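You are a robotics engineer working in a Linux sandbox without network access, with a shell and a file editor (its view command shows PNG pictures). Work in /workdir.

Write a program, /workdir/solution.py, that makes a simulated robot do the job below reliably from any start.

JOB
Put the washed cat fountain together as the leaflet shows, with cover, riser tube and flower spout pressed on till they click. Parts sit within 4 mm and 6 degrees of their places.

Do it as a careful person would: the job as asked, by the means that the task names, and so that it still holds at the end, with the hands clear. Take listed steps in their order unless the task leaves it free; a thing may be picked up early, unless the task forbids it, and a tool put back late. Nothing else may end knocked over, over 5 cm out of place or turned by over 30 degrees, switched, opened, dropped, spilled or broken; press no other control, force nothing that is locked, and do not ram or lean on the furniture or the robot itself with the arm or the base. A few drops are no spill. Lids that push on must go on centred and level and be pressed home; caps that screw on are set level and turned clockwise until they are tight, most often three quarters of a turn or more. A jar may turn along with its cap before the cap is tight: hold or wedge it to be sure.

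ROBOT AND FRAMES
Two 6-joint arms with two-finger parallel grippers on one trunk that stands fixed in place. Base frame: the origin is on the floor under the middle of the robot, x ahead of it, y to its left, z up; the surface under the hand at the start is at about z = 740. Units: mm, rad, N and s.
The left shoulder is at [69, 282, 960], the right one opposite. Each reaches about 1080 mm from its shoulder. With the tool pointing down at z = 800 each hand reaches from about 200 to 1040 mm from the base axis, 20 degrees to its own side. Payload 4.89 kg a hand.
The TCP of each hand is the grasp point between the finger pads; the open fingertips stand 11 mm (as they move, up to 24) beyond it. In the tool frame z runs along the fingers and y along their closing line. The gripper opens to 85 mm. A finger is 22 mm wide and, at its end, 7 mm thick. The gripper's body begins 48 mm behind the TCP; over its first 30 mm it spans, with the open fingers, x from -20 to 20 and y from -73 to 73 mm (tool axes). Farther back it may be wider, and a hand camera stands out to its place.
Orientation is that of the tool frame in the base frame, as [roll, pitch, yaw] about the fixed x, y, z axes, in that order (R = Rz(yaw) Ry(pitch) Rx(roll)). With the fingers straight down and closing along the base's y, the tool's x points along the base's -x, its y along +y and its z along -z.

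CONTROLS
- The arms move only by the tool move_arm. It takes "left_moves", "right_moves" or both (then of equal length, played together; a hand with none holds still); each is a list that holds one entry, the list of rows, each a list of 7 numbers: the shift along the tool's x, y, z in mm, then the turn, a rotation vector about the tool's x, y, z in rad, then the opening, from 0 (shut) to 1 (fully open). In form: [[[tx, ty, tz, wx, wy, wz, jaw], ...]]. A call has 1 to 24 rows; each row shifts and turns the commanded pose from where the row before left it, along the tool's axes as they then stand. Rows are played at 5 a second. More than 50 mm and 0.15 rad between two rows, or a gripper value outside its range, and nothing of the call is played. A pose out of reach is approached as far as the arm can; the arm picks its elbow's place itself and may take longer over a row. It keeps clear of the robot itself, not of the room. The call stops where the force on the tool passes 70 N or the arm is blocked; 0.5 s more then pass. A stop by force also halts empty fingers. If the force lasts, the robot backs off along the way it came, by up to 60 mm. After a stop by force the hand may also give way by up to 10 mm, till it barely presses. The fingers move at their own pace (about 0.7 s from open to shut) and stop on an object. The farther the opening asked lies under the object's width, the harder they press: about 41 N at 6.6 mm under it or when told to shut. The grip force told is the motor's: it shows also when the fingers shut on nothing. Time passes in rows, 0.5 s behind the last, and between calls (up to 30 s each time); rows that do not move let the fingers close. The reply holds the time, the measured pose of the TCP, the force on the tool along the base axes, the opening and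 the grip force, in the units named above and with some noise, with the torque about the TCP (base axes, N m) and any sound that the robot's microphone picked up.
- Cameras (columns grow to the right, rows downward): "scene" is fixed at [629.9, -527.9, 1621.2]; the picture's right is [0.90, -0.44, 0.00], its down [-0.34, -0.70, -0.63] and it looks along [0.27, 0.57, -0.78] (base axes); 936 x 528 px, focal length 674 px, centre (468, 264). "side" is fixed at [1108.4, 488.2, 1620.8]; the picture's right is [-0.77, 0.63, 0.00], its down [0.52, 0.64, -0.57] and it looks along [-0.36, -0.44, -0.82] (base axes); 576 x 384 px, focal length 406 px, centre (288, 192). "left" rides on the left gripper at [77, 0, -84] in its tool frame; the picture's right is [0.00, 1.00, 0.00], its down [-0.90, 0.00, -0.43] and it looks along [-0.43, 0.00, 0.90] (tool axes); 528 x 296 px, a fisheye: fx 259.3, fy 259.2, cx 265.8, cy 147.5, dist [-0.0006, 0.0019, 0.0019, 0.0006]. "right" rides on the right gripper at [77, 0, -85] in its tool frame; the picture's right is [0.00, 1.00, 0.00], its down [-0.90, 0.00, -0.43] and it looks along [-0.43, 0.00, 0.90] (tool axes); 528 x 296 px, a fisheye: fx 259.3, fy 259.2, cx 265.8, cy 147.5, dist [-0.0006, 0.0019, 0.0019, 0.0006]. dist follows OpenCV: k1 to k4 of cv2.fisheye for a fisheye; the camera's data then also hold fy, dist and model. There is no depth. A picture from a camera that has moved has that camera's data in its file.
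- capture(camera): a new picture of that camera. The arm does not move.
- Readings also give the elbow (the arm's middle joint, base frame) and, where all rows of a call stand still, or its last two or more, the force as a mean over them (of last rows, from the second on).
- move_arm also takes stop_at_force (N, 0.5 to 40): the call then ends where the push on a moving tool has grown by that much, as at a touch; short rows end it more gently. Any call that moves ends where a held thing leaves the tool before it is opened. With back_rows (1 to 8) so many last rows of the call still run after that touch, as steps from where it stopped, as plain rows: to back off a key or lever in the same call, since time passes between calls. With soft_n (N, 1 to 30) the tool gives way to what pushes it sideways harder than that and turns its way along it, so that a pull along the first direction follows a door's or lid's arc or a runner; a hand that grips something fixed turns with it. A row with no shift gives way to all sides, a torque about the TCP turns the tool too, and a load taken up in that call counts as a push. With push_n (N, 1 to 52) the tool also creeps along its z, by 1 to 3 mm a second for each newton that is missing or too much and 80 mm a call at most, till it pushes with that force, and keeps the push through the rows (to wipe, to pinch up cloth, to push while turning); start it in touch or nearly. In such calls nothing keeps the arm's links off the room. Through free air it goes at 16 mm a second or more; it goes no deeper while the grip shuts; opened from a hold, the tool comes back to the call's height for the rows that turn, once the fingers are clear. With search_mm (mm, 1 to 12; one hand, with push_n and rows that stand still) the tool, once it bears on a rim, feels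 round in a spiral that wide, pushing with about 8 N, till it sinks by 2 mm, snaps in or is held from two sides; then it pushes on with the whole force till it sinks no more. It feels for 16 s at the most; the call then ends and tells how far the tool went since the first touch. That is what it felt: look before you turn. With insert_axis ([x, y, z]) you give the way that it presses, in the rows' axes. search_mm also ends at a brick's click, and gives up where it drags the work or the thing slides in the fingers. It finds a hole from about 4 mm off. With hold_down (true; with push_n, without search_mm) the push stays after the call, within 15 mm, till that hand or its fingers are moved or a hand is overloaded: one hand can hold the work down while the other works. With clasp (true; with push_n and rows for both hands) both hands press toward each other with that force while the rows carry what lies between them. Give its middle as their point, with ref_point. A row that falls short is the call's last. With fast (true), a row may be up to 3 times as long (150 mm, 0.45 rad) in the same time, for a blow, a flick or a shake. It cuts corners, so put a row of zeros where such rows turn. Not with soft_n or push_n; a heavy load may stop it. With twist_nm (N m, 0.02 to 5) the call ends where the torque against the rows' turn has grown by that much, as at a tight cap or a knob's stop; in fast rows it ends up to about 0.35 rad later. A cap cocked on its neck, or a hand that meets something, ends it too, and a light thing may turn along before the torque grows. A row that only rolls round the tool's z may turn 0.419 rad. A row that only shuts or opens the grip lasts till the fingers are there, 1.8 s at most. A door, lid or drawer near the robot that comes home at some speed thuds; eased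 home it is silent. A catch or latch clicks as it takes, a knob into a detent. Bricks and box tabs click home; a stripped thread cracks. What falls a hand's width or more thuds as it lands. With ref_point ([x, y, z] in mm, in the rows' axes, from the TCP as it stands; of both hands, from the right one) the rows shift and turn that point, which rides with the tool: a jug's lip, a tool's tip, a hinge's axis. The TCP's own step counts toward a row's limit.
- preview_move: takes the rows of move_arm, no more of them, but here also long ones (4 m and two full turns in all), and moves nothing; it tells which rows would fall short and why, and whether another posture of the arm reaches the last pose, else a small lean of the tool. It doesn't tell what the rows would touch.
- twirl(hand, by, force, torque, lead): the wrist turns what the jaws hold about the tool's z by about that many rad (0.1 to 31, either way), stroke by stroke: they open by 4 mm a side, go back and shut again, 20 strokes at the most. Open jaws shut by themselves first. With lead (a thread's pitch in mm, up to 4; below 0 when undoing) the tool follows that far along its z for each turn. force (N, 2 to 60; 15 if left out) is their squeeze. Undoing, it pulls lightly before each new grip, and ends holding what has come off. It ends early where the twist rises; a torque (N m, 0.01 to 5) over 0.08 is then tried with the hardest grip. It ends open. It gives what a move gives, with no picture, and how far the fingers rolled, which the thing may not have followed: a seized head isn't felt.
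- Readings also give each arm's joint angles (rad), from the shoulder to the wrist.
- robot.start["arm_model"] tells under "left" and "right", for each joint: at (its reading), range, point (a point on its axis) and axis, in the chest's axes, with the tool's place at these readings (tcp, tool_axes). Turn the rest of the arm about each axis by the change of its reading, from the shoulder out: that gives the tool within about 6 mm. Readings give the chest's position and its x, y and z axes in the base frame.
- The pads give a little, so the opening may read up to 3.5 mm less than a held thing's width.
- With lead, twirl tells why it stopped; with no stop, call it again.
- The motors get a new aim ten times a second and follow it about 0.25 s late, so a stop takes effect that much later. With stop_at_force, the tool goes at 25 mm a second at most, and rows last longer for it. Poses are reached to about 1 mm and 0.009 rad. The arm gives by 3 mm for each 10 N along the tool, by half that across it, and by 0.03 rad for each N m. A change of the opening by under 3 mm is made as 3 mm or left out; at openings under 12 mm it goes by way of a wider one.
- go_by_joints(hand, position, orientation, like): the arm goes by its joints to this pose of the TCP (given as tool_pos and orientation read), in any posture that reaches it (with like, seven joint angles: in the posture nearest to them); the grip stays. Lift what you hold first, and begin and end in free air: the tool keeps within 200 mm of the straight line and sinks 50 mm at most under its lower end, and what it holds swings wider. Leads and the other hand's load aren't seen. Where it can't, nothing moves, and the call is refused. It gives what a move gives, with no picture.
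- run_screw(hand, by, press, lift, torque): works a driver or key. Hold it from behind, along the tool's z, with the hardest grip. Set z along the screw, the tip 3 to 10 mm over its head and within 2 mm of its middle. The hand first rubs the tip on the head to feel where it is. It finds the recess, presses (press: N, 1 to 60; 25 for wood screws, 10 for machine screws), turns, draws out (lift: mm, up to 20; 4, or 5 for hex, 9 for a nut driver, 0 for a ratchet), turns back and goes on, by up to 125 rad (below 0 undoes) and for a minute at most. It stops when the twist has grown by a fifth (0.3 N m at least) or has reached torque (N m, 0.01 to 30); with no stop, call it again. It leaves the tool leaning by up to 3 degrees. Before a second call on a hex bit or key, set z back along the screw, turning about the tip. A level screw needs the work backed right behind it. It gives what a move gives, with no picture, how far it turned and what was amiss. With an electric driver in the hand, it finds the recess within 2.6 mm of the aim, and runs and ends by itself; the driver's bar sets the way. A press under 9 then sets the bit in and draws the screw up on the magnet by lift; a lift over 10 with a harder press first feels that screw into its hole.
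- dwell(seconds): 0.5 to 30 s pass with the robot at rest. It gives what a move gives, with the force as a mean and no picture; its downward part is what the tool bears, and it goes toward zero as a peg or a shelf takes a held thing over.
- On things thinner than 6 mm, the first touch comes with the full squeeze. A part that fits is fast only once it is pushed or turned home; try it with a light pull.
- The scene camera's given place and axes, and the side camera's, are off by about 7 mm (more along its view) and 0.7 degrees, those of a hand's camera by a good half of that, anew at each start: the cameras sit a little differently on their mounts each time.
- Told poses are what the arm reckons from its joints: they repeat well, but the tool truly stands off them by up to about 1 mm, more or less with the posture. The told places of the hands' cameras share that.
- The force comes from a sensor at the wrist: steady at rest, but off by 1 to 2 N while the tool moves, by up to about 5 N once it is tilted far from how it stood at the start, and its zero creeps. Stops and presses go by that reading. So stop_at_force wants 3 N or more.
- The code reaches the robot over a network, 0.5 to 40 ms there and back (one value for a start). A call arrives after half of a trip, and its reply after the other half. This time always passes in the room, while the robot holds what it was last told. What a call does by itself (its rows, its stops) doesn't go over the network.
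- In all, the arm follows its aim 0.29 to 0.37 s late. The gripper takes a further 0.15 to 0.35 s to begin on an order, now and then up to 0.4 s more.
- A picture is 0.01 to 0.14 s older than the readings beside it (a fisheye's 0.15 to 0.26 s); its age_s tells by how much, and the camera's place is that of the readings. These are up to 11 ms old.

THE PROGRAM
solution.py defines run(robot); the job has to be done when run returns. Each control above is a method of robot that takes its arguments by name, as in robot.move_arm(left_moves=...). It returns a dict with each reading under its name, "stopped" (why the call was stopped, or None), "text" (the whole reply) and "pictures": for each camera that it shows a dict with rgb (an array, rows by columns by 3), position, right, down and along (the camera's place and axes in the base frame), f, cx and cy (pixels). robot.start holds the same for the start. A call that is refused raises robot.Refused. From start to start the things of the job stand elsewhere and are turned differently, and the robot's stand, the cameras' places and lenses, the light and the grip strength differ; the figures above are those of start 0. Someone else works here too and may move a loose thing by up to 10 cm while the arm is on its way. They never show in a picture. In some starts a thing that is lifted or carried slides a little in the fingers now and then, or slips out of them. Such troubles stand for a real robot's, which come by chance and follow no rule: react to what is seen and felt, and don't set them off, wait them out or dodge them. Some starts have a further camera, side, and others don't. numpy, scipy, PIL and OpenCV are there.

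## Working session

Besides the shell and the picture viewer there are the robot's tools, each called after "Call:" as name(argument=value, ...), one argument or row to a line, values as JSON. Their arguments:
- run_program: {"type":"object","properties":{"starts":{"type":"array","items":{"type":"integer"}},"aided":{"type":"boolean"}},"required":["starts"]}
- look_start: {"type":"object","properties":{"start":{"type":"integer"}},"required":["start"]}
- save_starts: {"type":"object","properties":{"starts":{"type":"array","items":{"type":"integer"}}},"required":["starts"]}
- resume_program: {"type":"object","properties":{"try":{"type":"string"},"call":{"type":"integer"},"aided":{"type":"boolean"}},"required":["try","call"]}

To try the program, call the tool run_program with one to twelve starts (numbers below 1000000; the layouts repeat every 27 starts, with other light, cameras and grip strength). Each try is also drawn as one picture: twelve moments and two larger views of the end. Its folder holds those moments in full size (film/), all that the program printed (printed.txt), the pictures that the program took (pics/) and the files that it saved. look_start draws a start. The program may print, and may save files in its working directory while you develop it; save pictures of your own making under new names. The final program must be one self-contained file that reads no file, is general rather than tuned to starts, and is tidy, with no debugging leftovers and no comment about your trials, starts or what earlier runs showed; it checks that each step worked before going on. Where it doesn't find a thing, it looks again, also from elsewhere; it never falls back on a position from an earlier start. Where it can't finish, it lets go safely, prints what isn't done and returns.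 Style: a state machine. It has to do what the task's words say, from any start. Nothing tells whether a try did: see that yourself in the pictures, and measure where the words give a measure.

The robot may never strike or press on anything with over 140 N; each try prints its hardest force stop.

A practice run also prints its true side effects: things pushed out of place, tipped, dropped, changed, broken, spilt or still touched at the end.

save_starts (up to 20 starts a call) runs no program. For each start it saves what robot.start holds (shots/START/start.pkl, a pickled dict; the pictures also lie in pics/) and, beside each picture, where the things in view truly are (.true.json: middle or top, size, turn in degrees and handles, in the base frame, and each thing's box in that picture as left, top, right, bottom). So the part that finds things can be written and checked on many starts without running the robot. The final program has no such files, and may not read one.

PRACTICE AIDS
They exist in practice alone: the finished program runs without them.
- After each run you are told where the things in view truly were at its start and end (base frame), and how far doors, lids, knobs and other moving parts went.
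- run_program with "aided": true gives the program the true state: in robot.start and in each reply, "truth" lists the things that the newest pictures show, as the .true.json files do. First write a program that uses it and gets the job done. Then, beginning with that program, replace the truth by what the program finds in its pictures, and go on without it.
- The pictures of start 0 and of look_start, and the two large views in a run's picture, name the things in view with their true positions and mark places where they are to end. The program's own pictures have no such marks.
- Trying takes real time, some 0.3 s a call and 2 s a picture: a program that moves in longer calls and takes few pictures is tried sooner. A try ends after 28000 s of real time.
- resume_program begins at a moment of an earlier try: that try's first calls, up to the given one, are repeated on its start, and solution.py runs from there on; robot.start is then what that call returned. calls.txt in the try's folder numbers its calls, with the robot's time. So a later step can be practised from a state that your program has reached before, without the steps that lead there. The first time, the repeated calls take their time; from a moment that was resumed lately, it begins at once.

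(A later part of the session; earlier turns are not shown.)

```bash
cd /workdir/dev; cat p4_arm.py p5_world.py
```

```text
# --------------------------------------------------------------------------
# Arms
# --------------------------------------------------------------------------

def tip_reach(width):
    """How far the fingertips stand beyond the TCP at an opening."""
    return 24.0 - 13.0 * (np.clip(width, 0, 85) / 85.0) ** 2.2


class Linkage:
    """Closed-form elbow-up kinematics of one arm, sized from the robot's own arm model."""

    def __init__(self, model, chest):
        point, axis = np.array(model["point"]), np.array(model["axis"])
        across = axis[1]

        def in_plane(v):
            return np.linalg.norm(v - (v @ across) * across)

        self.shoulder = point[0] + chest
        self.upper, self.fore = in_plane(point[3] - point[1]), in_plane(point[4] - point[3])
        self.upper_offset, self.wrist_offset = (point[[1, 5]] - point[0]) @ across
        self.wrist = (point[6] - point[5]) @ axis[5] * np.sign(axis[5] @ (point[6] - point[5]))
        self.tool = (np.array(model["tcp"]) - point[5]) @ np.array(model["tool_axes"])[2]
        self.roll_limit = math.degrees(min(np.abs(model["range"][6])))

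    def solve(self, p, R):
        """For stacked tool poses: the slack in reach, the wrist's roll and points along the links."""
        z = R[:, :, 2]
        centre = p - self.tool * z
        out = centre - self.shoulder
        heading = np.radians(bearing(out)) - np.arcsin(np.clip(self.wrist_offset / np.hypot(*out[:, :2].T), -1, 1))
        ahead = np.c_[np.cos(heading), np.sin(heading), 0 * heading]
        across = np.cross(Z, ahead)
        link = unit(np.cross(z, across))
        wrist = centre - self.wrist * link
        forward, up = np.sum((wrist - self.shoulder) * ahead, 1), wrist[:, 2] - self.shoulder[2]
        span = np.hypot(forward, up)
        rise = np.arctan2(up, forward) + np.arccos(np.clip(
            (span ** 2 + self.upper ** 2 - self.fore ** 2) / (2 * span * self.upper), -1, 1))
        elbow = self.shoulder + self.upper * (np.cos(rise)[:, None] * ahead + np.sin(rise)[:, None] * Z)
        roll = np.degrees(np.arctan2(np.sum(link * R[:, :, 1], 1), -np.sum(link * R[:, :, 0], 1)))
        upper_side = self.upper_offset * across
        joints = np.stack([self.shoulder + upper_side, elbow + upper_side, elbow,
                           wrist - self.wrist_offset * across, wrist, centre], 1)
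        return self.upper + self.fore - span, roll, joints

    def body(self, p, R):
        """Spheres (x, y, z, radius) over the links, for stacked tool poses."""
        shoulder, elbow_side, elbow, forearm_end, wrist, centre = self.solve(p, R)[2].transpose(1, 0, 2)
        links = ((shoulder, elbow_side, 10, 56), (elbow_side + 0.15 * (elbow_side - elbow), elbow, 4, 64),
                 (elbow, forearm_end, 10, 46), (forearm_end, wrist, 4, 48),
                 (wrist + 0.25 * (wrist - centre), centre, 3, 48),
                 (centre - 25 * R[:, :, 2], p - 150 * R[:, :, 2], 4, 44))
        return np.concatenate([np.dstack([np.linspace(a, b, n, axis=1), np.full((len(p), n), r)])
                               for a, b, n, r in links], 1)


def finger_spheres(width):
    """Spheres (x, y, z, radius) over both fingers, in the tool's axes."""
    tip, half = tip_reach(width), width / 2
    one = [(x, half + 3.5, tip - 2.8 - back, 3.5) for x in np.linspace(-8, 8, 5) for back in np.arange(0, 34, 4.5)]
    one += [(x, half + 8, tip - back, 6) for x in (-4, 4) for back in (12, 20, 28)]
    knuckle = np.array([half + 12, tip - 44])
    outer = np.array([half + 21, tip - 57])
    for a, b, r in ((knuckle, (13, -78), 10), (outer, (44 + 0.3 * half, -82), 11)):
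        one += [(x, *q, r) for q in np.linspace(a, b, 4) for x in (-9, 9)]
    return np.vstack([one, np.array(one) * (1, -1, 1, 1)])


PALM_SPHERES = np.array(
    [(0, y, -88, 32) for y in (-14, 14)] + [(0, 0, z, 41) for z in (-110, -135)]
    + [(-42, y, z, 19) for y in (-10, 10) for z in (-108, -130)])
BODY_SPHERES = np.vstack([PALM_SPHERES, (83, 0, -97, 24), (64, 0, -116, 11), (48, 0, -128, 11)])
CAMERA_AT = np.array([77.0, 0.0, -84.0])
CAMERA_AIM = unit(np.array([-0.36, 0.0, 0.93]))
FULL_OPENING = 85.0


def carried(spheres, p, R):
    """Spheres given in the tool's axes, placed at stacked tool poses."""
    centres = p[:, None] + spheres[:, :3] @ R.transpose(0, 2, 1)
    return np.dstack([centres, np.broadcast_to(spheres[:, 3], centres.shape[:2])])


# --------------------------------------------------------------------------
# What is where
# --------------------------------------------------------------------------

class World:
    """The known poses of the board, the leaflet and the parts."""

    def __init__(self):
        self.board = self.leaflet = None
        self.poses = {}
        self.last_seen = {}
        self.mounted = [BASIN]

    def parts(self, without=None):
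        return [(part.shape, pose) for part, pose in self.poses.items() if part is not without]

    def obstacles(self, without=None):
        ribs = [(PUMP_SEAT, self.poses[BASIN])] if BASIN in self.poses else []
        return [(LEAFLET_ROOM, self.leaflet), (PEG, self.board @ PEG_ON_BOARD)] + ribs + self.parts(without)

    def floor(self, xy, part):
        """The height on which a part would rest at (..., 2) places."""
        on_board = BOARD_RIM.distance(self.board.local(np.insert(xy, 2, TABLE_Z, -1))) < -3
        height = TABLE_Z + BOARD.height * on_board
        for tray, (radius, rise) in TRAYS.items():
            if tray in self.poses and part not in TRAYS:
                inside = np.linalg.norm(xy - self.poses[tray].p[:2], axis=-1) < radius
                height = np.where(inside, self.poses[tray].p[2] + rise, height)
        return height

    def headroom(self, spheres):
        """The least gap between each stack of spheres and the table or the board."""
        return np.minimum(np.min(spheres[..., 2] - spheres[..., 3], 1) - TABLE_Z,
                          clearance(spheres, [(BOARD_RIM, self.board)]))

    def fountain_top(self):
        return max(self.poses[part].p[2] + part.shape.height for part in self.mounted)

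    def seat(self, part):
        """Where a part belongs, given where its base is."""
        base = self.poses[part.base]
        return Pose(base.p + part.height * Z, turn(Z, base.yaw))

    def seated(self, part):
        """Whether a part is known to sit in its place."""
        pose, seat = self.poses[part], self.seat(part)
        square = not part.keyed or abs(wrap(pose.yaw - seat.yaw, part.period)) < 6
        return square and pose.tilt < 6 and np.linalg.norm(pose.p - seat.p) < 3.5

    def lay_out(self, views):
        """Find the board, the leaflet and the basin."""
        board = find_board(views)
        leaflet = find_leaflet(views, board.pose)
        if min(board.score, leaflet.score) < 0.25:
            return False
        self.leaflet = leaflet.pose
        self.board = board.pose @ Pose(R=turn(Z, 0 if board.pose.local(leaflet.pose.p)[1] > 0 else 180))
        if BASIN not in self.poses:
            match = locate(BASIN, views, self)
            if match.score > 0.6 * BASIN.likely:
                self.poses[BASIN] = match.pose
        return BASIN in self.poses

    def lose(self, part):
        """Forget where a part is; with the basin, what is mounted in it."""
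        for gone in self.mounted if part is BASIN else [part]:
            if gone in self.poses:
                self.last_seen[gone] = self.poses.pop(gone)

    def missing(self):
        return [part for part in PLAINEST_FIRST if part not in self.poses]

    def check_loose_parts(self, view, without=None):
        """Forget the loose parts that a view should show but doesn't; tells whether all were there."""
        before = len(self.poses)
        for part, pose in list(self.poses.items()):
            if part not in (*self.mounted, without) and np.linalg.norm(pose.p - view.pose.p) < 380:
                match = fit(part.shape, pose, [view], AT_REST, things=self.parts(without=part), reaches=(3, 2))
                if match.seen > 0.7 and match.score < 0.55 * part.likely:
                    self.lose(part)
        return len(self.poses) == before

    def take_stock(self, views, held):
        """Look in some views for the missing parts, other than the one in the hand."""
        for part in self.missing():
            if part is BASIN or part not in (*self.mounted, held):
                if part.base is self.mounted[-1] and part.base in self.poses and self.seen_seated(part, views[-1]):
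                    continue
                match = locate(part, views, self)
                if match.score > part.likely:
                    self.poses[part] = match.pose
                    if part is BASIN:
                        self.restore_fountain(views)

    def restore_fountain(self, views):
        """Carry what is mounted in the basin over to where the basin now stands."""
        for part in self.mounted[1:]:
            self.poses[part] = self.last_seen[part].shifted(self.poses[BASIN].p - self.last_seen[BASIN].p)
        if PUMP not in self.mounted:
            self.measure_pump_seat(views)

    def measure_pump_seat(self, views):
        """Find how the basin is turned from the ribs on its floor; tells whether they showed."""
        foot = self.poses[BASIN].p
        views = nearest_views(foot, views, 3)
        guesses = [Pose(foot, turn(Z, yaw)) for yaw in range(0, PUMP.period, 4)]
        guess = search(PUMP_SEAT, guesses, views, square_of_shifts(1.5, 0.75), self.parts())[0][1]
        match = fit(PUMP_SEAT, guess, views, AT_REST, things=self.parts(), reaches=(3, 2))
        self.poses[BASIN] = Pose(foot, turn(Z, match.pose.yaw))
        return match.score > 0.25

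    def refine(self, part, views):
        match = fit(part.shape, self.poses[part], views, AT_REST, things=self.parts(without=part), reaches=(3, 2))
        if match.score > part.likely:
            self.poses[part] = match.pose

    def track_fountain(self, views):
        """Follow a small shift of what is put together so far; tells whether it showed."""
        rim = DISH if DISH in self.mounted else BASIN
        before = self.poses[rim].p
        match = examine(rim, before[:2], 5, views, self, before[2])
        if match.score > rim.likely:
            for part in self.mounted:
                self.poses[part] = self.poses[part].shifted(match.pose.p - before)
        return match.score > rim.likely

    def measure_base(self, part, views):
        """Measure what a part goes on; tells whether that showed."""
        base = part.base
        if base is BASIN:
            return self.measure_pump_seat(views)
        before = self.poses[base].p
        match = examine(base, before[:2], 3, views, self, before[2])
        if match.score > 0.7 * base.likely:
            self.poses[base] = match.pose
        return match.score > 0.7 * base.likely

    def seen_seated(self, part, view):
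        """Whether a view shows a part upright in its place."""
        seat = self.seat(part).p
        match = examine(part, seat[:2], 4, [view], self, seat[2])
        if match.score > part.likely:
            self.poses[part] = match.pose
        return match.score > part.likely and self.seated(part)


def turned_like(part, pose, other):
    """Of the poses in which a part looks the same, the one nearest to another."""
    twist = bearing(pose.R.T @ other.R[:, 0])
    return pose @ Pose(R=turn(Z, twist - wrap(twist, part.period) if part.period else twist))


def stray(shape, a, b):
    """How far any point of a shape lies apart in two poses."""
    return np.linalg.norm(a.apply(shape.hull) - b.apply(shape.hull), axis=1).max()


def clearance(spheres, things, enough=25.0):
    """The least gap between each stack of (x, y, z, radius) spheres and some placed shapes."""
    gaps = np.full(spheres.shape[:2], enough)
    for shape, pose in things:
        hull = pose.apply(shape.hull)
        margin = spheres[..., 3:] + enough
        near = np.all((spheres[..., :3] > hull.min(0) - margin) & (spheres[..., :3] < hull.max(0) + margin), -1)
        if near.any():
            gaps[near] = np.minimum(gaps[near], shape.distance(pose.local(spheres[near, :3])) - spheres[near, 3])
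    return gaps.min(1)


def find_board(views):
    chart = Chart(views, *TABLE_AREA, cell=10.0)
    return fit(BOARD, chart.panel(BOARD, TABLE_Z), views, (15, 15, 0.1, 0.01, 0.01, 3), reaches=(12, 6, 3))


def find_leaflet(views, board):
    """The leaflet faces the board from one of its long sides."""
    behind = resting(LEAFLET, turn(X, LEAFLET_LEAN), (0, 262), 0)
    guesses = [board @ Pose(R=turn(Z, side + skew)) @ behind for side in (0, 180) for skew in (-1.2, 0, 1.2)]
    shifts = square_of_shifts(170, 4)
    shifts = shifts[np.abs(shifts[:, 1]) < 40] @ board.R.T
    guess = search(LEAFLET, guesses, views, shifts)[0][1]
    return fit(LEAFLET, guess, views, (10, 10, 0.1, 0.01, 0.01, 2), reaches=(6, 3))


def nearest_views(point, views, count):
    """The closest views that show a point."""
    good = [v for v in views if v.shows(v.project(point), 12)]
    return sorted(good, key=lambda v: np.linalg.norm(v.pose.p - point) + 300 * v.hidden(point[None])[0])[:count]


def examine(part, xy, reach, views, world, upright_on=None):
    """The best match for a part within reach of xy: resting somehow, or upright at a given height."""
    floor = float(world.floor(xy, part)) if upright_on is None else upright_on
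    views = nearest_views(np.r_[xy, floor + part.shape.middle[2]], views, 2)
    if not views:
        return Match()
    step = 1.3 * np.linalg.norm(views[0].pose.p - np.r_[xy, floor]) / views[0].focal[0]
    others, matches = world.parts(without=part), []
    for tilt, spin in (UPRIGHT, *part.rests) if upright_on is None else [UPRIGHT]:
        yaws = np.arange(0, 360, 15) if tilt % 180 else np.arange(0, part.period or 1, 12)
        guesses = [resting(part.shape, lying(yaw, tilt, spin), xy, floor) for yaw in yaws]
        for _, guess in search(part.shape, guesses, views, square_of_shifts(reach, step), others)[:3]:
            matches.append(fit(part.shape, guess, views, AT_REST, things=others, reaches=(4, 3, 2)))
    return max(matches, key=lambda match: match.evidence)


def locate(part, views, world):
    """The best match for a part anywhere on or near the board."""
    corners = world.board.apply(BOARD.hull)[:, :2]
    best = Match()
    for colour, size, height in part.patches:
        chart = Chart(views, corners.min(0) - 130, corners.max(0) + 130, cell=max(2.5, size / 20))
        cells = np.insert(chart.xy, 2, TABLE_Z, -1)
        chance = np.interp(BOARD.distance(world.board.local(cells)), (0, 60, 160), (1.0, 0.8, 0.3))
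        before = world.leaflet.local(cells)
        chance[(before[..., 2] < 8) & (np.abs(before[..., 0]) < LEAFLET_ROOM.hull[:, 0].max())] = 0
        for other, pose in world.poses.items():
            if other not in TRAYS or other.shape.solids[0].colour == colour:
                chance[chart.footprint(pose.apply(other.shape.hull))] = 0
        for xy in chart.spots(colour, world.floor(chart.xy, part) + height, size, 5, chance):
            above = [view for view in views if view.looks_down_on(np.r_[xy, TABLE_Z])]
            best = max(best, examine(part, xy, 9 + size / 12, above, world), key=lambda match: match.score)
            if best.score > part.likely + 0.15:
                return best
    return best


def fit_mount(mount, views, world):
    """Find a camera's mount and the basin's place together."""
    xy = world.poses[BASIN].p[:2]
    guess = Pose((*xy, world.floor(xy, BASIN)))
    return fit(BASIN.shape, guess, views, (6, 6, 0.05, 0.3, 0.3, 0.1), mount=mount, reaches=(14, 10, 7, 5, 3, 2, 2))
```

```bash
cd /workdir/dev; cat p6_hand.py p7_plan.py
```

```text
# --------------------------------------------------------------------------
# Hands. A stance is (x, y, z, yaw, pitch) of the tool; see attitude().
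# --------------------------------------------------------------------------

class Setback(Exception):
    """A step did not go as planned."""


def tool_poses(stances):
    return stances[..., :3], attitude(stances[..., 3], stances[..., 4])


def stances_of(p, R):
    """The stances nearest to some tool poses."""
    yaw = bearing(R[..., 1]) - 90
    ahead = np.sum(turn(Z, yaw)[..., 0] * R[..., 2], -1)
    return np.concatenate([p, np.stack([yaw, np.degrees(np.arctan2(ahead, -R[..., 2, 2]))], -1)], -1)


def raised(stances, by):
    return stances + np.array([0, 0, by, 0, 0])


def in_steps(waypoints, stride, swing):
    """Stances along a path, at most stride mm and swing degrees apart."""
    steps = [np.zeros((0, 5))]
    for a, b in zip(waypoints, waypoints[1:]):
        count = math.ceil(max(np.linalg.norm(b[:3] - a[:3]) / stride, np.linalg.norm(b[3:] - a[3:]) / swing, 1))
        steps.append(np.linspace(a, b, count + 1)[1:])
    return np.vstack(steps)


@dataclass
class Load:
    """A part between the fingers, with its pose in the tool's axes."""
    part: Part
    pose: Pose
    width: float

    def spheres(self):
        shape = self.part.shape
        cell = shape.radius / 6
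        cloud = shape.middle + cell * (np.indices((13, 13, 13)).reshape(3, -1).T - 6)
        cloud = cloud[shape.distance(cloud) < 0.6 * cell]
        return np.c_[self.pose.apply(cloud), np.full(len(cloud), 0.3 * cell)]


class Hand:
    """One arm with its gripper and its camera."""

    def __init__(self, robot, side):
        self.robot, self.side = robot, side
        self.linkage = Linkage(robot.start["arm_model"][side], np.array(robot.start["chest position"]))
        self.outward = np.sign(self.linkage.shoulder[1])
        self.mount = Mount()
        self.opening = FULL_OPENING
        self.load = None
        self.heard_click = False
        self.read(robot.start)
        self.idle_force = self.upward_force

    def read(self, reply):
        self.pose = Pose(reply[self.side + "_tool_pos"],
                         Rotation.from_euler("xyz", reply[self.side + "_orientation"]).as_matrix())
        self.width = reply[self.side + "_width"]
        self.upward_force = reply[self.side + "_contact_force"][2]
        self.heard_click |= any(word in str(reply.get("heard")) for word in ("snap", "click"))

    @property
    def stance(self):
        return self.unwound(stances_of(self.pose.p, self.pose.R))

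    def unwound(self, stance):
        """The same stance with its yaw counted the way the wrist rolls."""
        roll = self.linkage.solve(*tool_poses(stance[None]))[1][0]
        near = bearing(stance[:2] - self.linkage.shoulder[:2]) - roll
        return np.r_[stance[:3], near + wrap(stance[3] - near), stance[4]]

    def slack(self, stances):
        """How far (mm or degrees) the stances stay inside the arm's reach and the wrist's roll."""
        reach, roll, _ = self.linkage.solve(*tool_poses(stances))
        return np.minimum(reach, self.linkage.roll_limit - np.abs(roll)) - 8

    def spheres(self, stances, opening, load=None):
        """Spheres over the arm, the hand and a load, the bulkier ones with a margin."""
        p, R = tool_poses(stances)
        riding = [finger_spheres(opening), BODY_SPHERES + (0, 0, 0, 3)] + ([load.spheres()] if load else [])
        return np.concatenate([carried(np.vstack(riding), p, R), self.linkage.body(p, R) + (0, 0, 0, 12)], 1)

    def send(self, rows, **options):
        """Play rows of (shift, turn) at the present opening; tells whether something ended them early."""
        rows = [[*map(float, row), self.opening / FULL_OPENING] for row in rows]
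        for first in range(0, len(rows), 24):
            reply = self.robot.move_arm(**{self.side + "_moves": [rows[first:first + 24]]}, **options)
            self.read(reply)
            if self.load and self.width < self.load.width - 6:
                raise Setback(f"the {self.load.part.name} left the fingers")
            if reply["stopped"]:
                return True
        return False

    def rows_to(self, waypoints, stride, swing):
        rows, before = [], self.pose
        for p, R in zip(*tool_poses(in_steps([self.stance, *waypoints], stride, swing))):
            rows.append(np.r_[before.local(p), Rotation.from_matrix(before.R.T @ R).as_rotvec()])
            before = Pose(p, R)
        return rows

    def move(self, *waypoints):
        """Go through free air and come to rest."""
        stride, swing = (28, 6) if self.load else (42, 8)
        stopped = self.send(self.rows_to(waypoints, stride, swing) + [np.zeros(6)] * 2)
        if stopped or np.linalg.norm(self.pose.p - waypoints[-1][:3]) > 15:
            raise Setback(f"the {self.side} arm was held up on its way")

    def feel(self, stance, force=5.0):
        """Go slowly to a stance, or till the hand touches something; tells whether it did."""
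        self.idle_force = self.upward_force
        return self.send(self.rows_to([stance], 4.5, 2), stop_at_force=force)

    def push_down(self, force, rows=6, **options):
        """Press with a force over what the wrist read before it last felt its way."""
        self.send([np.zeros(6)] * rows, push_n=float(np.clip(force + self.idle_force, 1, 52)),
                  insert_axis=[float(v) for v in -self.pose.R[2]], **options)

    def ease_off(self):
        self.push_down(1.5, rows=5)

    def wait(self):
        self.send([np.zeros(6)] * 2)

    def set_fingers(self, opening):
        self.opening = float(np.clip(opening, 0, FULL_OPENING))
        self.wait()

    def look(self):
        picture = self.robot.capture(camera=self.side)["pictures"][self.side]
        own = np.vstack([finger_spheres(self.width), PALM_SPHERES])
        load = (self.load.part.shape, self.pose @ self.load.pose) if self.load else None
        return View(picture, self.mount, carried(own, self.pose.p[None], self.pose.R[None])[0], load)

    def measure_load(self, view):
        """Correct how the held part sits between the fingers, where it may have sunk or swung."""
        load, views, axes = self.load, [view.without_load()], self.pose.R
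        shape, pose, hinge = load.part.shape, self.pose @ load.pose, axes[:, 1]
        match = fit(shape, pose, views, (0.7, 0.4, 0.7, 0.4, 2, 2), axes, reaches=(4, 3, 2))
        pads = self.pose.apply(0.6 * tip_reach(load.width) * Z)
        guesses = [Pose(pads - sunk * Z, turn(hinge, swing)) @ Pose(-pads) @ pose
                   for swing in (0, -7, 7, -15, 15) for sunk in (2, 6, 10)]
        guess = search(shape, guesses, views, square_of_shifts(2, 0.5, np.cross(hinge, Z), Z))[0][1]
        slid = fit(shape, guess, views, (0.7, 0.4, 0.7, 0.4, 3, 2), axes, reaches=(4, 3, 2))
        if slid.score > match.score + 0.05 and slid.evidence > match.evidence + 5:
            match = slid
        if match.score > 0.6 * load.part.likely:
            load.pose = self.pose.inverse() @ match.pose
        return match.score > 0.6 * load.part.likely


# --------------------------------------------------------------------------
# Planning
# --------------------------------------------------------------------------

HOVER = 80.0                            # how far over its goal a hand stops to look
STEEPEST = 76.0                         # the most that a hand pitches
PITCHES = np.arange(-180, 180, 7.5)     # of the hand against a part's axis
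DEPTHS = np.arange(7.5, -2, -1.5)       # how far the fingertips may pass the held place


def stance_costs(hand, stances, openings, world, things, hover=HOVER, load=None, least=1.0):
    """How awkward each stance is; infinite where the arm can't take it, with the least gap, or hover over it."""
    slack = np.minimum(hand.slack(stances), hand.slack(raised(stances, hover)))
    costs = (stances[:, 4] / 40) ** 2 + np.clip(1 - slack / 40, 0, None) ** 2
    costs += 0.1 * np.abs(wrap(stances[:, 3] - hand.stance[3])) / 90
    good = np.flatnonzero((slack > 0) & (np.abs(stances[:, 4]) <= STEEPEST))
    room = np.full(len(stances), np.inf)
    for opening in openings:
        spheres = hand.spheres(stances[good], opening, load)
        above = world.headroom(spheres) > least
        good = good[above]
        room[good] = np.minimum(room[good], clearance(spheres[above], things, 8.0))
        good = good[room[good] > least]
    result = np.full(len(stances), np.inf)
    result[good] = costs[good] + 1.5 * (1 - room[good] / 8) ** 2
    return result


def route(hand, goal, world):
    """Waypoints of the lowest clear way to a stance."""
    start, goal = hand.stance, hand.unwound(goal)

    def gaps(stances):
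        spheres = hand.spheres(stances, max(hand.opening, hand.width), hand.load)
        return np.minimum(clearance(spheres, world.obstacles()), world.headroom(spheres))

    needed = min(12.0, gaps(np.array([start, goal])).min() - 1)
    for height in (0, *np.arange(max(start[2], goal[2]), 1140, 30)):
        for pull in (0, 0.08, 0.2):
            over = [np.r_[s[:2] + pull * (hand.linkage.shoulder[:2] - s[:2]), max(s[2], height), s[3:]]
                    for s in (start, goal)]
            waypoints = [s for s, end in zip(over, (start, goal)) if np.abs(s - end).max() > 1] + [goal]
            steps = in_steps([start, *waypoints], 12, 4)
            rolls = hand.linkage.solve(*tool_poses(np.vstack([start, steps])))[1]
            if hand.slack(steps).min() > -6 and np.abs(np.diff(rolls)).max() < 40 and gaps(steps).min() > needed:
                return waypoints
    raise Setback(f"the {hand.side} arm has no clear way")


def viewpoints(hand, target, distance, world):
    """Stances from which the hand's camera looks at a point, with their costs."""
    yaws, pitches = (a.ravel() for a in np.meshgrid(np.arange(-180, 180, 15.0), (-30, -15, 0, 15, 30.0)))
    stances = np.c_[target - attitude(yaws, pitches) @ (CAMERA_AT + distance * CAMERA_AIM), yaws, pitches]
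    costs = stance_costs(hand, stances, (FULL_OPENING,), world, world.obstacles(), hover=0)
    spheres = hand.spheres(stances, FULL_OPENING)
    costs[(spheres[..., 2].min(1) < TABLE_Z + 90) | (clearance(spheres, world.obstacles()) < 20)] = np.inf
    return stances, costs


def novelty(stances, earlier):
    """How far (rad) each stance is turned from the nearest of some earlier ones, up to 1.5."""
    result = np.full(len(stances), 1.5)
    for other in earlier:
        result = np.minimum(result, Rotation.from_matrix(attitude(*other[3:]).T @ tool_poses(stances)[1]).magnitude())
    return result


def pressing_stance(hand, part, world):
    """A stance with the shut fingertips on the top of a part."""
    yaws, pitches = (a.ravel() for a in np.meshgrid(np.arange(-180, 180, 15.0), np.arange(-30, 31, 7.5)))
    tips = np.c_[7 * np.sign(pitches), 0 * yaws, np.full(len(yaws), tip_reach(0))]
    top = world.poses[part].p + part.shape.height * Z
    stances = np.c_[top - np.einsum("nij,nj->ni", attitude(yaws, pitches), tips), yaws, pitches]
    costs = stance_costs(hand, stances, (0,), world, world.obstacles(without=part), hover=45) + np.abs(pitches) / 15
    if not np.isfinite(costs.min()):
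        raise Setback(f"the {part.name} can't be reached for pressing")
    return hand.unwound(stances[costs.argmin()])


@dataclass
class Plan:
    """How a part is taken, and where to. The grasp is (height, width, yaw, pitch, depth) on the part."""
    hand: Hand
    grasp: np.ndarray
    opening: float
    goal: Pose
    cost: float


def grasp_stances(pose, grasps):
    """The stances that hold a placed part by some grasps, and how far their closing lines are off level."""
    height, width, yaw, pitch, depth = np.moveaxis(grasps, -1, 0)
    R = pose.R @ attitude(yaw, pitch)
    p = pose.p + height[..., None] * pose.axis + (depth - tip_reach(width))[..., None] * R[..., 2]
    return stances_of(p, R), np.abs(R[..., 2, 1])


def best_yaws(hand, part, pose, grip, play, world, turned_freely):
    """For each pitch and depth of a grip on a placed part: the least cost and its grasp."""
    height, width, yaw = grip
    if pose.tilt > 10 and not part.period:
        yaws = bearing(pose.R[2]) + np.array([0, 180])
    else:
        yaws = yaw + np.arange(0, 360, 15 if turned_freely or not part.period else part.period)
    grasps = np.stack(np.broadcast_arrays(height, width, yaws[:, None, None], PITCHES[:, None], DEPTHS), -1)
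    grasps = grasps.reshape(-1, 5)
    stances, slope = grasp_stances(pose, grasps)
    level = np.flatnonzero((slope < 0.2) & (np.abs(stances[:, 4]) <= STEEPEST))
    costs = np.full(len(grasps), np.inf)
    costs[level] = stance_costs(hand, stances[level], (width, width + play), world, world.obstacles(without=part))
    level = np.flatnonzero(np.isfinite(costs))
    own = clearance(hand.spheres(stances[level], width + 14), [(part.shape, pose)], 3.0)
    costs[level[own < 2]] = np.inf
    size = len(PITCHES) * len(DEPTHS)
    best = costs.reshape(-1, size).argmin(0) * size + np.arange(size)
    return costs[best], grasps[best]


def plan_move(part, goals, hands, world):
    """The best way to take a part from where it is to one of some poses, or None."""
    for play in (13.0, 7.0):
        plans = []
        for hand, grip in ((hand, grip) for hand in hands for grip in part.grips):
            taking, grasps = best_yaws(hand, part, world.poses[part], grip, play, world, False)
            for goal in goals if np.isfinite(taking).any() else ():
                upright = goal.tilt < 10 and not part.keyed
                leaving, _ = best_yaws(hand, part, goal, grip, 7.0, world, upright)
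                costs = taking + leaving + 0.25 * (DEPTHS.max() - grasps[:, 4])
                k = costs.argmin()
                plans.append(Plan(hand, grasps[k], grip[1] + play, goal, costs[k]))
        best = min(plans, key=lambda plan: plan.cost, default=None)
        if best and np.isfinite(best.cost):
            return best
    return None


def placing_stance(hand, goal, world):
    """The easiest stance that brings the held part, as it sits between the fingers, to a pose; or None."""
    load, part = hand.load, hand.load.part
    free = not part.period or (goal.tilt < 10 and not part.keyed)
    spin = bearing(goal.R.T @ hand.pose.R @ load.pose.R[:, 0]) if free else 0
    R = goal.R @ turn(Z, spin + np.arange(0, 360, 3 if free else part.period)) @ load.pose.R.T
    stances = stances_of(np.zeros((len(R), 3)), R)
    stances[:, :3] = goal.p - tool_poses(stances)[1] @ load.pose.p
    costs = stance_costs(hand, raised(stances, part.drop), (load.width, load.width + 7), world, world.obstacles(),
                         hover=HOVER - 20, least=-1.0)
    costs += np.minimum(np.abs(wrap(stances[:, 3] - hand.stance[3])), 10) / 25
    costs[np.abs(R[:, 2, 1]) > 0.1] = np.inf
    return hand.unwound(stances[costs.argmin()]) if np.isfinite(costs.min()) else None


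def spare_poses(part, pose, hands, world):
    """Poses on free places of the board, in easy reach, for putting down a part that now has some pose."""
    radius = part.shape.radius
    spots = square_of_shifts(330, 22)
    spots = world.board.apply(spots[np.all(np.abs(spots[:, :2]) < BOARD.hull[:, :2].max(0) - 0.7 * radius - 10, 1)])
    probes = np.c_[spots + (BOARD.height + 10) * Z, np.full(len(spots), radius)]
    room = clearance(probes[:, None], world.obstacles(without=part), 45.0)
    shoulders = np.array([hand.linkage.shoulder for hand in hands])
    ways = np.linalg.norm(spots[:, None, :2] - shoulders[:, :2], axis=2)
    costs = np.maximum(ways.min(1), 740) + 0.2 * np.linalg.norm(spots - pose.p, axis=1) - 4 * room
    costs[room < 15] = np.inf
    for _ in range(3):
        k = costs.argmin()
        if np.isfinite(costs[k]):
            inward = bearing(shoulders[ways[k].argmin()] - spots[k])
            for tilt, spin in sorted(((0, 0), *part.rests)):
                for yaw in (inward, inward + 50, inward - 50) if 0 < tilt < pose.tilt + 20 else [inward] * (not tilt):
                    yield resting(part.shape, turn(Z, yaw) @ turn(Y, tilt) @ turn(Z, spin), spots[k],
                                  TABLE_Z + BOARD.height)
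        costs[np.linalg.norm(spots - spots[k], axis=1) < 80] = np.inf


def plan_fitting(part, hands, world):
    return plan_move(part, [world.seat(part).shifted(part.drop * Z)], hands, world)


def plan_regrasp(part, hands, world):
    """A move to a spare pose from which the part can be fitted, or that at least turns it up."""
    now, fallback = world.poses[part], None
    for goal in spare_poses(part, now, hands, world):
        plan = plan_move(part, [goal], hands, world)
        if plan:
            world.poses[part] = goal
            onward = plan_fitting(part, hands, world)
            world.poses[part] = now
            if onward:
                return plan
            if fallback is None and goal.tilt < now.tilt - 20:
                fallback = plan
    return fallback
```

```bash
cd /workdir/dev; cat p8_job.py; cat hooks.py; cat build.sh; cat sub.py
```

```text
# --------------------------------------------------------------------------
# The job, as a state machine: each state is a method that returns the next
# --------------------------------------------------------------------------

PARKED = np.array([500, 450, 1070, 0, 0.0])
SURVEY = np.array([(620, 400, 1070, 0, 0), (720, 130, 1070, 0, 0), (860, 290, 1060, 0, 10.0)])
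SETBACKS_A_PART = 7


class GiveUp(Exception):
    """The job can't be finished."""


class Job:
    def __init__(self, robot):
        self.robot = robot
        self.hands = [Hand(robot, side) for side in ("left", "right")]
        self.hand = self.hands[0]
        self.world = World()
        self.views = []             # pictures in which the parts still being looked for may show
        self.to_do = list(LEAFLET_ORDER)
        self.plan = None
        self.calibrated = self.regrasping = self.clicked = False
        self.presses = self.setbacks = self.replans = 0

    @property
    def part(self):
        return self.to_do[0]

    def run(self):
        state = self.survey
        while state:
            try:
                state = state()
            except (Setback, self.robot.Refused) as setback:
                print(f"{state.__name__}: {setback}")
                self.setbacks += 1
                state = self.recover if self.setbacks <= SETBACKS_A_PART else self.stop
            except GiveUp as reason:
                print(reason)
                state = self.stop

    # ---- moving about ----

    def use(self, hand):
        """Work with one hand, with the other out of the way."""
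        if hand is not self.hand:
            self.park(self.hand)
            self.hand = hand
        return hand

    def park(self, hand):
        self.travel(hand, PARKED * (1, hand.outward, 1, 1, 1))

    def travel(self, hand, stance):
        if self.world.leaflet:
            hand.move(*route(hand, stance, self.world))
        else:
            hand.move(np.r_[hand.stance[:2], stance[2], hand.stance[3:]], hand.unwound(stance))

    def look_at(self, target, distance, unlike=()):
        """A picture of a place, from an easy stance that differs from some earlier ones."""
        options = []
        for hand in (hand for hand in self.hands if not hand.load):
            stances, costs = viewpoints(hand, target, distance, self.world)
            costs += 0.5 * (hand is not self.hand) - novelty(stances, unlike)
            options.append((costs.min(), stances[costs.argmin()], hand))
        cost, stance, hand = min(options, key=lambda option: option[0])
        if np.isfinite(cost):
            self.travel(self.use(hand), stance)
            self.views.append(hand.look())
        return stance

    # ---- getting to know the table ----

    def survey(self):
        """Find the board, the leaflet and the basin from high up."""
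        world = self.world
        for hand in self.hands:
            self.travel(hand, PARKED * (1, hand.outward, 1, 1, 1))
        for shift in ((0, 0), (-130, 60), (0, 160)):
            for hand in self.hands:
                for stance in SURVEY:
                    self.travel(self.use(hand), (stance + (*shift, 0, 0, 0)) * (1, hand.outward, 1, 1, 1))
                    self.views.append(hand.look())
            if world.lay_out(self.views):
                return self.calibrate
        raise GiveUp("the drying board, the leaflet or the basin was not found")

    def calibrate(self):
        """Learn how each hand's camera sits, from pictures of the basin taken all round."""
        world, from_above = self.world, list(self.views)
        for hand in (self.hand, *(hand for hand in self.hands if hand is not self.hand)):
            self.use(hand)
            taken, views = [], []
            for distance in (300, 210, 300, 210):
                stances, costs = viewpoints(hand, world.poses[BASIN].p + 30 * Z, distance, world)
                costs -= 3 * novelty(stances, taken)
                if np.isfinite(costs.min()):
                    taken.append(stances[costs.argmin()])
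                    self.travel(hand, taken[-1])
                    views.append(hand.look())
            match = fit_mount(hand.mount, views, world)
            if match.score < BASIN.likely:
                raise Setback("the basin's pictures don't agree")
            world.poses[BASIN] = match.pose
            self.views += views
        world.lay_out(from_above)
        if not world.measure_pump_seat(self.views):
            raise Setback("the pump's seat doesn't show in the basin")
        self.calibrated = True
        return self.find

    def find(self):
        """Find every part whose place isn't known, looking from more places while one is missing."""
        world = self.world
        held = self.part if self.plan and self.plan.hand.load else None
        places = [world.last_seen[part].p for part in world.missing() if part in world.last_seen and part is not held]
        places = places[:1] * 3 + list(world.board.apply([(x, y, 0) for x in (-270, 0, 270) for y in (-110, 110)]))
        taken = []
        if self.views:
            world.take_stock(self.views, held)
        while places and set(world.missing()) - {held}:
            taken.append(self.look_at(np.r_[places.pop(0)[:2], TABLE_Z + 30], 280, taken))
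            world.take_stock(self.views, held)
        self.views = []
        for part in {BASIN, self.part} - {held}:
            if part not in world.poses:
                raise GiveUp(f"the {part.name} was not found")
        return self.carry if held else self.choose

    # ---- taking a part ----

    def choose(self):
        """Plan how to fit the next part, or else how to put it down so that it can be."""
        if self.world.seated(self.part) and self.presses < 3:
            return self.confirm
        self.plan = plan_fitting(self.part, self.hands, self.world)
        self.regrasping = self.plan is None
        if self.regrasping:
            self.plan = plan_regrasp(self.part, self.hands, self.world)
        if self.plan is None:
            raise Setback(f"there is no way to take the {self.part.name}")
        return self.approach

    def picking_stance(self):
        return self.hand.unwound(grasp_stances(self.world.poses[self.part], self.plan.grasp)[0])

    def still_there(self, views):
        """Update the next part's pose from close pictures; tells whether it was about where it was thought to be."""
        part, world = self.part, self.world
        before = world.poses[part]
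        match = examine(part, before.apply(part.shape.middle)[:2], 12, views, world)
        if match.score < part.likely:
            world.lose(part)
            self.views = views[-1:]
            return False
        world.poses[part] = turned_like(part, match.pose, before)
        return stray(part.shape, world.poses[part], before) < 6

    def approach(self):
        """Come down over the part, looking twice, since someone may move it."""
        hand = self.use(self.plan.hand)
        hand.opening = self.plan.opening
        self.travel(hand, raised(self.picking_stance(), HOVER))
        views = self.views = [hand.look()]
        others_there = self.world.check_loose_parts(views[0], without=self.part)
        if self.still_there(views) and others_there:
            top = self.world.poses[self.part].apply(self.part.shape.hull)[:, 2].max()
            stance = self.picking_stance()
            tips = hand.spheres(stance[None], hand.opening)[0, :len(finger_spheres(0)), 2].min()
            if hand.feel(raised(stance, max(top + 8 - tips, 20))):
                raise Setback(f"the hand touched something over the {self.part.name}")
            hand.wait()
            views.append(hand.look())
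            if self.still_there(views[-1:]):
                self.world.refine(self.part, views)
                return self.grasp
            hand.move(raised(stance, HOVER))
        self.replans += 1
        if self.replans > 8:
            raise Setback(f"the {self.part.name} keeps turning up elsewhere")
        return self.find if self.world.missing() else self.choose

    def grasp(self):
        hand, part, world = self.hand, self.part, self.world
        stance, width = self.picking_stance(), self.plan.grasp[1]
        hand.move(np.r_[stance[:2], hand.stance[2], stance[3:]])
        if hand.feel(stance) and hand.pose.p[2] > stance[2] + 2:
            raise Setback(f"the fingers met something beside the {part.name}")
        hand.set_fingers(0)
        if not width - 4.5 < hand.width < width + 3.5:
            raise Setback(f"the fingers shut to {hand.width:.0f} mm on the {part.name}")
        held = hand.pose.inverse() @ world.poses.pop(part)
        held.p[1] -= held.apply(self.plan.grasp[0] * Z)[1]
        hand.load = Load(part, held, hand.width)
        self.clicked, self.presses = False, 0
        hand.move(raised(hand.stance, HOVER))
        return self.set_aside if self.regrasping else self.carry

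    def let_go(self):
        """Open the fingers a little and rise clear of the part."""
        hand = self.hand
        load, hand.load = hand.load, None
        self.world.poses[load.part] = hand.pose @ load.pose
        hand.set_fingers(load.width + 9)
        top = self.world.poses[load.part].apply(load.part.shape.hull)[:, 2].max()
        hand.move(raised(hand.stance, np.clip(top + 60 - hand.pose.p[2], 50, HOVER)))

    def put_down(self, goals):
        """Put the held part down at the first of some poses that the hand can bring it to."""
        hand, world, part = self.hand, self.world, self.hand.load.part
        for goal in goals:
            stance = placing_stance(hand, goal, world)
            if stance is not None:
                self.travel(hand, raised(stance, HOVER - 20))
                hand.move(raised(stance, 25))
                hand.feel(raised(stance, -4), 4.0)
                self.let_go()
                world.poses[part] = goal
                return
        raise GiveUp(f"there is no place to put the {part.name} down")

    def spare_poses(self):
        return spare_poses(self.hand.load.part, self.hand.pose @ self.hand.load.pose, self.hands, self.world)

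    def set_aside(self):
        """Put the held part down on a spare place, to take it anew."""
        self.hand.measure_load(self.hand.look())
        self.put_down(chain([self.plan.goal] * self.regrasping, self.spare_poses()))
        return self.choose

    # ---- fitting it ----

    def carry(self):
        """Bring the part over its place; measure that place and how the part is held."""
        hand, world, part = self.use(self.plan.hand), self.world, self.part
        stance = placing_stance(hand, world.seat(part), world)
        if stance is None:
            return self.set_aside
        hover = raised(stance, world.fountain_top() + 16 - world.seat(part).p[2])
        beside = hover + np.outer((1, -1), np.r_[attitude(*hover[3:])[:, 1] * (part.shape.radius + 22), 0, 0])
        costs = stance_costs(hand, beside, (hand.width,), world, world.obstacles(), hover=0, load=hand.load)
        costs += np.linalg.norm(beside[:, :3] - hand.pose.p, axis=1) / 200
        self.views = []
        for stop in [beside[costs.argmin()], hover] if np.isfinite(costs.min()) else [hover]:
            self.travel(hand, stop)
            self.views.append(hand.look())
        if not hand.measure_load(self.views[-1]):
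            raise Setback(f"the {part.name} doesn't show between the fingers as it was taken")
        if not world.track_fountain(self.views):
            world.lose(BASIN)
            return self.find
        if not world.measure_base(part, self.views):
            print(f"what the {part.name} goes on doesn't show well")
        return self.insert

    def insert(self):
        """Lower the part onto its place, feeling for it if it catches on a rim."""
        hand, part = self.hand, self.part
        seat = self.world.seat(part)
        stance = placing_stance(hand, seat, self.world)
        if stance is None:
            return self.set_aside

        def home():
            return hand.pose.p[2] - stance[2] < 2.5 + part.drop

        hand.heard_click = False
        self.travel(hand, np.r_[stance[:2], hand.stance[2], stance[3:]])
        hand.feel(raised(stance, -3), 4.0)
        if not home():
            hand.push_down(8)
        if not home():
            hand.push_down(10, search_mm=5)
        if not home():
            raise Setback(f"the {part.name} stays {hand.pose.p[2] - stance[2]:.0f} mm over its place")
        if not part.drop:
            hand.push_down(14)
            hand.ease_off()
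        self.clicked = hand.heard_click
        self.let_go()
        self.world.poses[part] = seat
        return self.verify

    def verify(self):
        """See that the part sits in its place, from other sides if need be."""
        part, world = self.part, self.world
        self.views = [self.hand.look()]
        taken = [self.hand.stance]
        world.track_fountain(self.views)
        while not world.seen_seated(part, self.views[-1]):
            if len(taken) > 2:
                raise Setback(f"the {part.name} doesn't sit in its place")
            taken.append(self.look_at(world.seat(part).p, 200, taken))
        return self.confirm

    def confirm(self):
        """Tick a seated part off, once it has clicked if it has to."""
        if self.part.clicks and not self.clicked:
            return self.press
        self.world.mounted.append(self.to_do.pop(0))
        self.setbacks = self.replans = self.presses = 0
        self.clicked, self.views = False, []
        if not self.to_do:
            return self.stop
        return self.choose if self.part in self.world.poses else self.find

    def press(self):
        """Press the part home with the shut fingertips, till it clicks."""
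        hand, part = self.hand, self.part
        self.presses += 1
        if self.presses > 3:
            raise Setback(f"the {part.name} doesn't click")
        stance = pressing_stance(hand, part, self.world)
        hand.opening = 0.0
        self.travel(hand, raised(stance, 45))
        hand.move(raised(stance, 8))
        hand.heard_click = False
        if hand.feel(raised(stance, -5)):
            for force in (34, 52):
                if not hand.heard_click:
                    hand.push_down(force, rows=8)
            hand.ease_off()
        self.clicked = hand.heard_click
        hand.move(raised(stance, 45))
        hand.set_fingers(60)
        return self.verify

    # ---- when things go wrong, and at the end ----

    def recover(self):
        """Get clear, then take stock again."""
        hand, world = self.hand, self.world
        if hand.load and hand.width < hand.load.width - 6:
            world.poses[hand.load.part] = hand.pose @ hand.load.pose
            hand.load = None
        elif not hand.load and hand.width > hand.opening + 3:
            hand.set_fingers(hand.width + 9)
        hand.move(raised(hand.stance, np.clip(TABLE_Z + 180 - hand.pose.p[2], 20, HOVER + 30)))
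        if hand.load:
            return self.set_aside if self.regrasping else self.carry
        hand.set_fingers(FULL_OPENING)
        self.views = []
        if not self.calibrated:
            return self.survey
        world.lose(self.part)
        return self.find

    def stop(self):
        """Leave the hands empty and clear, and tell what isn't done."""
        try:
            for hand in (self.hand, *self.hands):
                if self.use(hand).load:
                    self.put_down(self.spare_poses())
                self.park(hand)
        except (Setback, GiveUp, self.robot.Refused) as setback:
            print(f"stop: {setback}")
        if self.to_do:
            print("Not fitted: " + ", ".join(part.name for part in self.to_do))
        else:
            print("The fountain is put together.")


def run(robot):
    Job(robot).run()


# ======== development hooks (not part of the final program) ========
import pickle as _pk, time as _tm
np.set_printoptions(precision=1, suppress=True, linewidth=200)
_TN={BASIN:'fountain basin',PUMP:'fountain pump',IMPELLER:'pump impeller',COVER:'impeller cover',TUBE:'riser tube',DISH:'drinking dish',RING:'carbon filter ring',FLOWER:'flower spout'}
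_LOG=open('log.txt','w'); _print=print
def _say(*a,**k): _print(*a,file=_LOG,flush=True)
def print(*a,**k): _print(*a); _say('!!',*a)
class _D: truth={}; t=0; log=[]; npic=0; job=None; t0=_tm.time()
class _Spy:
    def __init__(s,r): s._r=r; s.start=r.start; s.Refused=r.Refused; s._note(r.start)
    def _note(s,o):
        for t in o.get('truth') or []: _D.truth[t['name']]=t
        _D.t=o.get('t',_D.t)
    def move_arm(s,**k):
        o=s._r.move_arm(**k); s._note(o); side='left' if 'left_moves' in k else 'right'
        extra={a:b for a,b in k.items() if not a.endswith('moves') and a!='insert_axis'}
        other=[l for l in o['text'].split('\n') if l and not l.startswith(('left_','right_','t:','chest','truth','left joints allow','right joints allow'))]
        if True:
            _say('      move t=%.1f'%o['t'],len(k[side+'_moves'][0]),extra,'p',np.array(o[side+'_tool_pos']),'F',np.array(o[side+'_contact_force']),'w',o[side+'_width'],[l[:60] if 'as much as was asked' in l else l[:250] for l in other])
        return o
    def capture(s,**k):
        o=s._r.capture(**k); s._note(o); _D.npic+=1; return o
def _err(part,pose):
    t=_D.truth.get(_TN[part])
    if not t or pose is None: return ''
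    h=pose.apply(part.shape.hull); c=(h.min(0)+h.max(0))/2
    return 'ERR %s tilt %s'%(c-t['centre'],t['tilt'])+(' dyaw %.0f'%wrap(pose.yaw-t['yaw'],part.period) if part.period else '')
def _fmt(part,m):
    return '%s none'%part.name if m.pose is None else '%s %.2f seen %.2f at %s tilt %.1f yaw %.0f %s'%(part.name,m.score,m.seen,m.pose.p,m.pose.tilt,m.pose.yaw,_err(part,m.pose))
_examine=examine
def examine(part,xy,reach,views,world,*a):
    m=_examine(part,xy,reach,views,world,*a); _say('    examine',[v.n for v in views][-3:],_fmt(part,m))
    _D.log.append(('examine',part.name,np.array(xy),reach,[v.n for v in views],a,m.score,m.pose and (m.pose.p,m.pose.R),{p.name:(q.p,q.R) for p,q in world.poses.items()})); return m
_look=Hand.look
_views=[]
def _hl(self):
    v=_look(self); v.n=len(_views)
    _views.append(dict(side=self.side,rgb=v.rgb.astype(np.uint8),told=(v.told.p,v.told.R),focal=v.focal,centre=v.centre,fisheye=v.fisheye,blockers=v.blockers,tool=(self.pose.p,self.pose.R),width=self.width,
        load=self.load and (self.load.part.name,v.load[1].p,v.load[1].R),truth=dict(_D.truth),state=_D.state)); return v
Hand.look=_hl
_ml=Hand.measure_load
def _hml(hand,view):
    b=hand.load.pose; r=_ml(hand,view); n=hand.load.pose
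    _say('    in hand',r,'shift',n.p-b.p,'turn',np.degrees(Rotation.from_matrix(n.R@b.R.T).as_rotvec()),_err(hand.load.part,hand.pose@n)); return r
Hand.measure_load=_hml
_cal=fit_mount
def fit_mount(mount,views,world):
    m=_cal(mount,views,world); _say('    mount',mount.error[:3],np.degrees(mount.error[3:])*10,_fmt(BASIN,m)); return m
_lose=World.lose
def _wl(w,part): _say('    LOSE',part.name); _lose(w,part)
World.lose=_wl
def _wrap(name):
    f=getattr(Job,name)
    def g(self):
        _D.state=name
        _say('%s [%s] t=%.0f real %.0f %s %s'%(name.upper(),self.to_do[0].name if self.to_do else '',_D.t,_tm.time()-_D.t0,self.hand.side,self.hand.stance),flush=True)
        r=f(self)
        if name=='choose' and r.__name__=='approach': _say('    plan',self.plan.hand.side,'grasp',self.plan.grasp,'pick',self.plan.hand.unwound(grasp_stances(self.world.poses[self.part],self.plan.grasp)[0]),'cost %.1f'%self.plan.cost,'REGRASP'*self.regrasping)
        if name=='grasp' and self.hand.load: _say('    width',self.hand.load.width)
        return r
    g.__name__=name; setattr(Job,name,g)
for _n in STATES if 'STATES' in globals() else 'survey calibrate find choose approach grasp set_aside carry insert verify confirm press recover stop'.split(): _wrap(_n)
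def run(robot):
    job=Job(_Spy(robot))
    try: job.run()
    finally:
        w=job.world
        _pk.dump(dict(views=_views,log=_D.log,mounts={h.side:h.mount.error for h in job.hands},board=w.board and (w.board.p,w.board.R),leaflet=w.leaflet and (w.leaflet.p,w.leaflet.R),start={k:v for k,v in robot.start.items() if k!='pictures'}),open('dbg.pkl','wb'))
        _say('END t=%.0f real %.0f pics %d'%(_D.t,_tm.time()-_D.t0,_D.npic))
#!/bin/bash
cd /workdir
cat dev/p0_*.py dev/p1_*.py dev/p2_*.py dev/p3_vision.py dev/p3_vision_b.py dev/p[4-9]_*.py > solution.py
[ "$1" = final ] || cat dev/hooks.py >> solution.py
python -c "import ast,sys; ast.parse(open('solution.py').read())" && wc -l solution.py
def sub(p,a,b):
    p='/workdir/dev/'+p; s=open(p).read(); assert s.count(a)==1,(p,a,s.count(a)); open(p,'w').write(s.replace(a,b))
def between(p,a,b,new):
    "replace from marker a up to (not including) marker b; b=None: to the end"
    p='/workdir/dev/'+p; s=open(p).read(); assert s.count(a)==1,(p,a,s.count(a)); i=s.index(a); j=len(s) if b is None else s.index(b,i+1)
    open(p,'w').write(s[:i]+new+s[j:])
```

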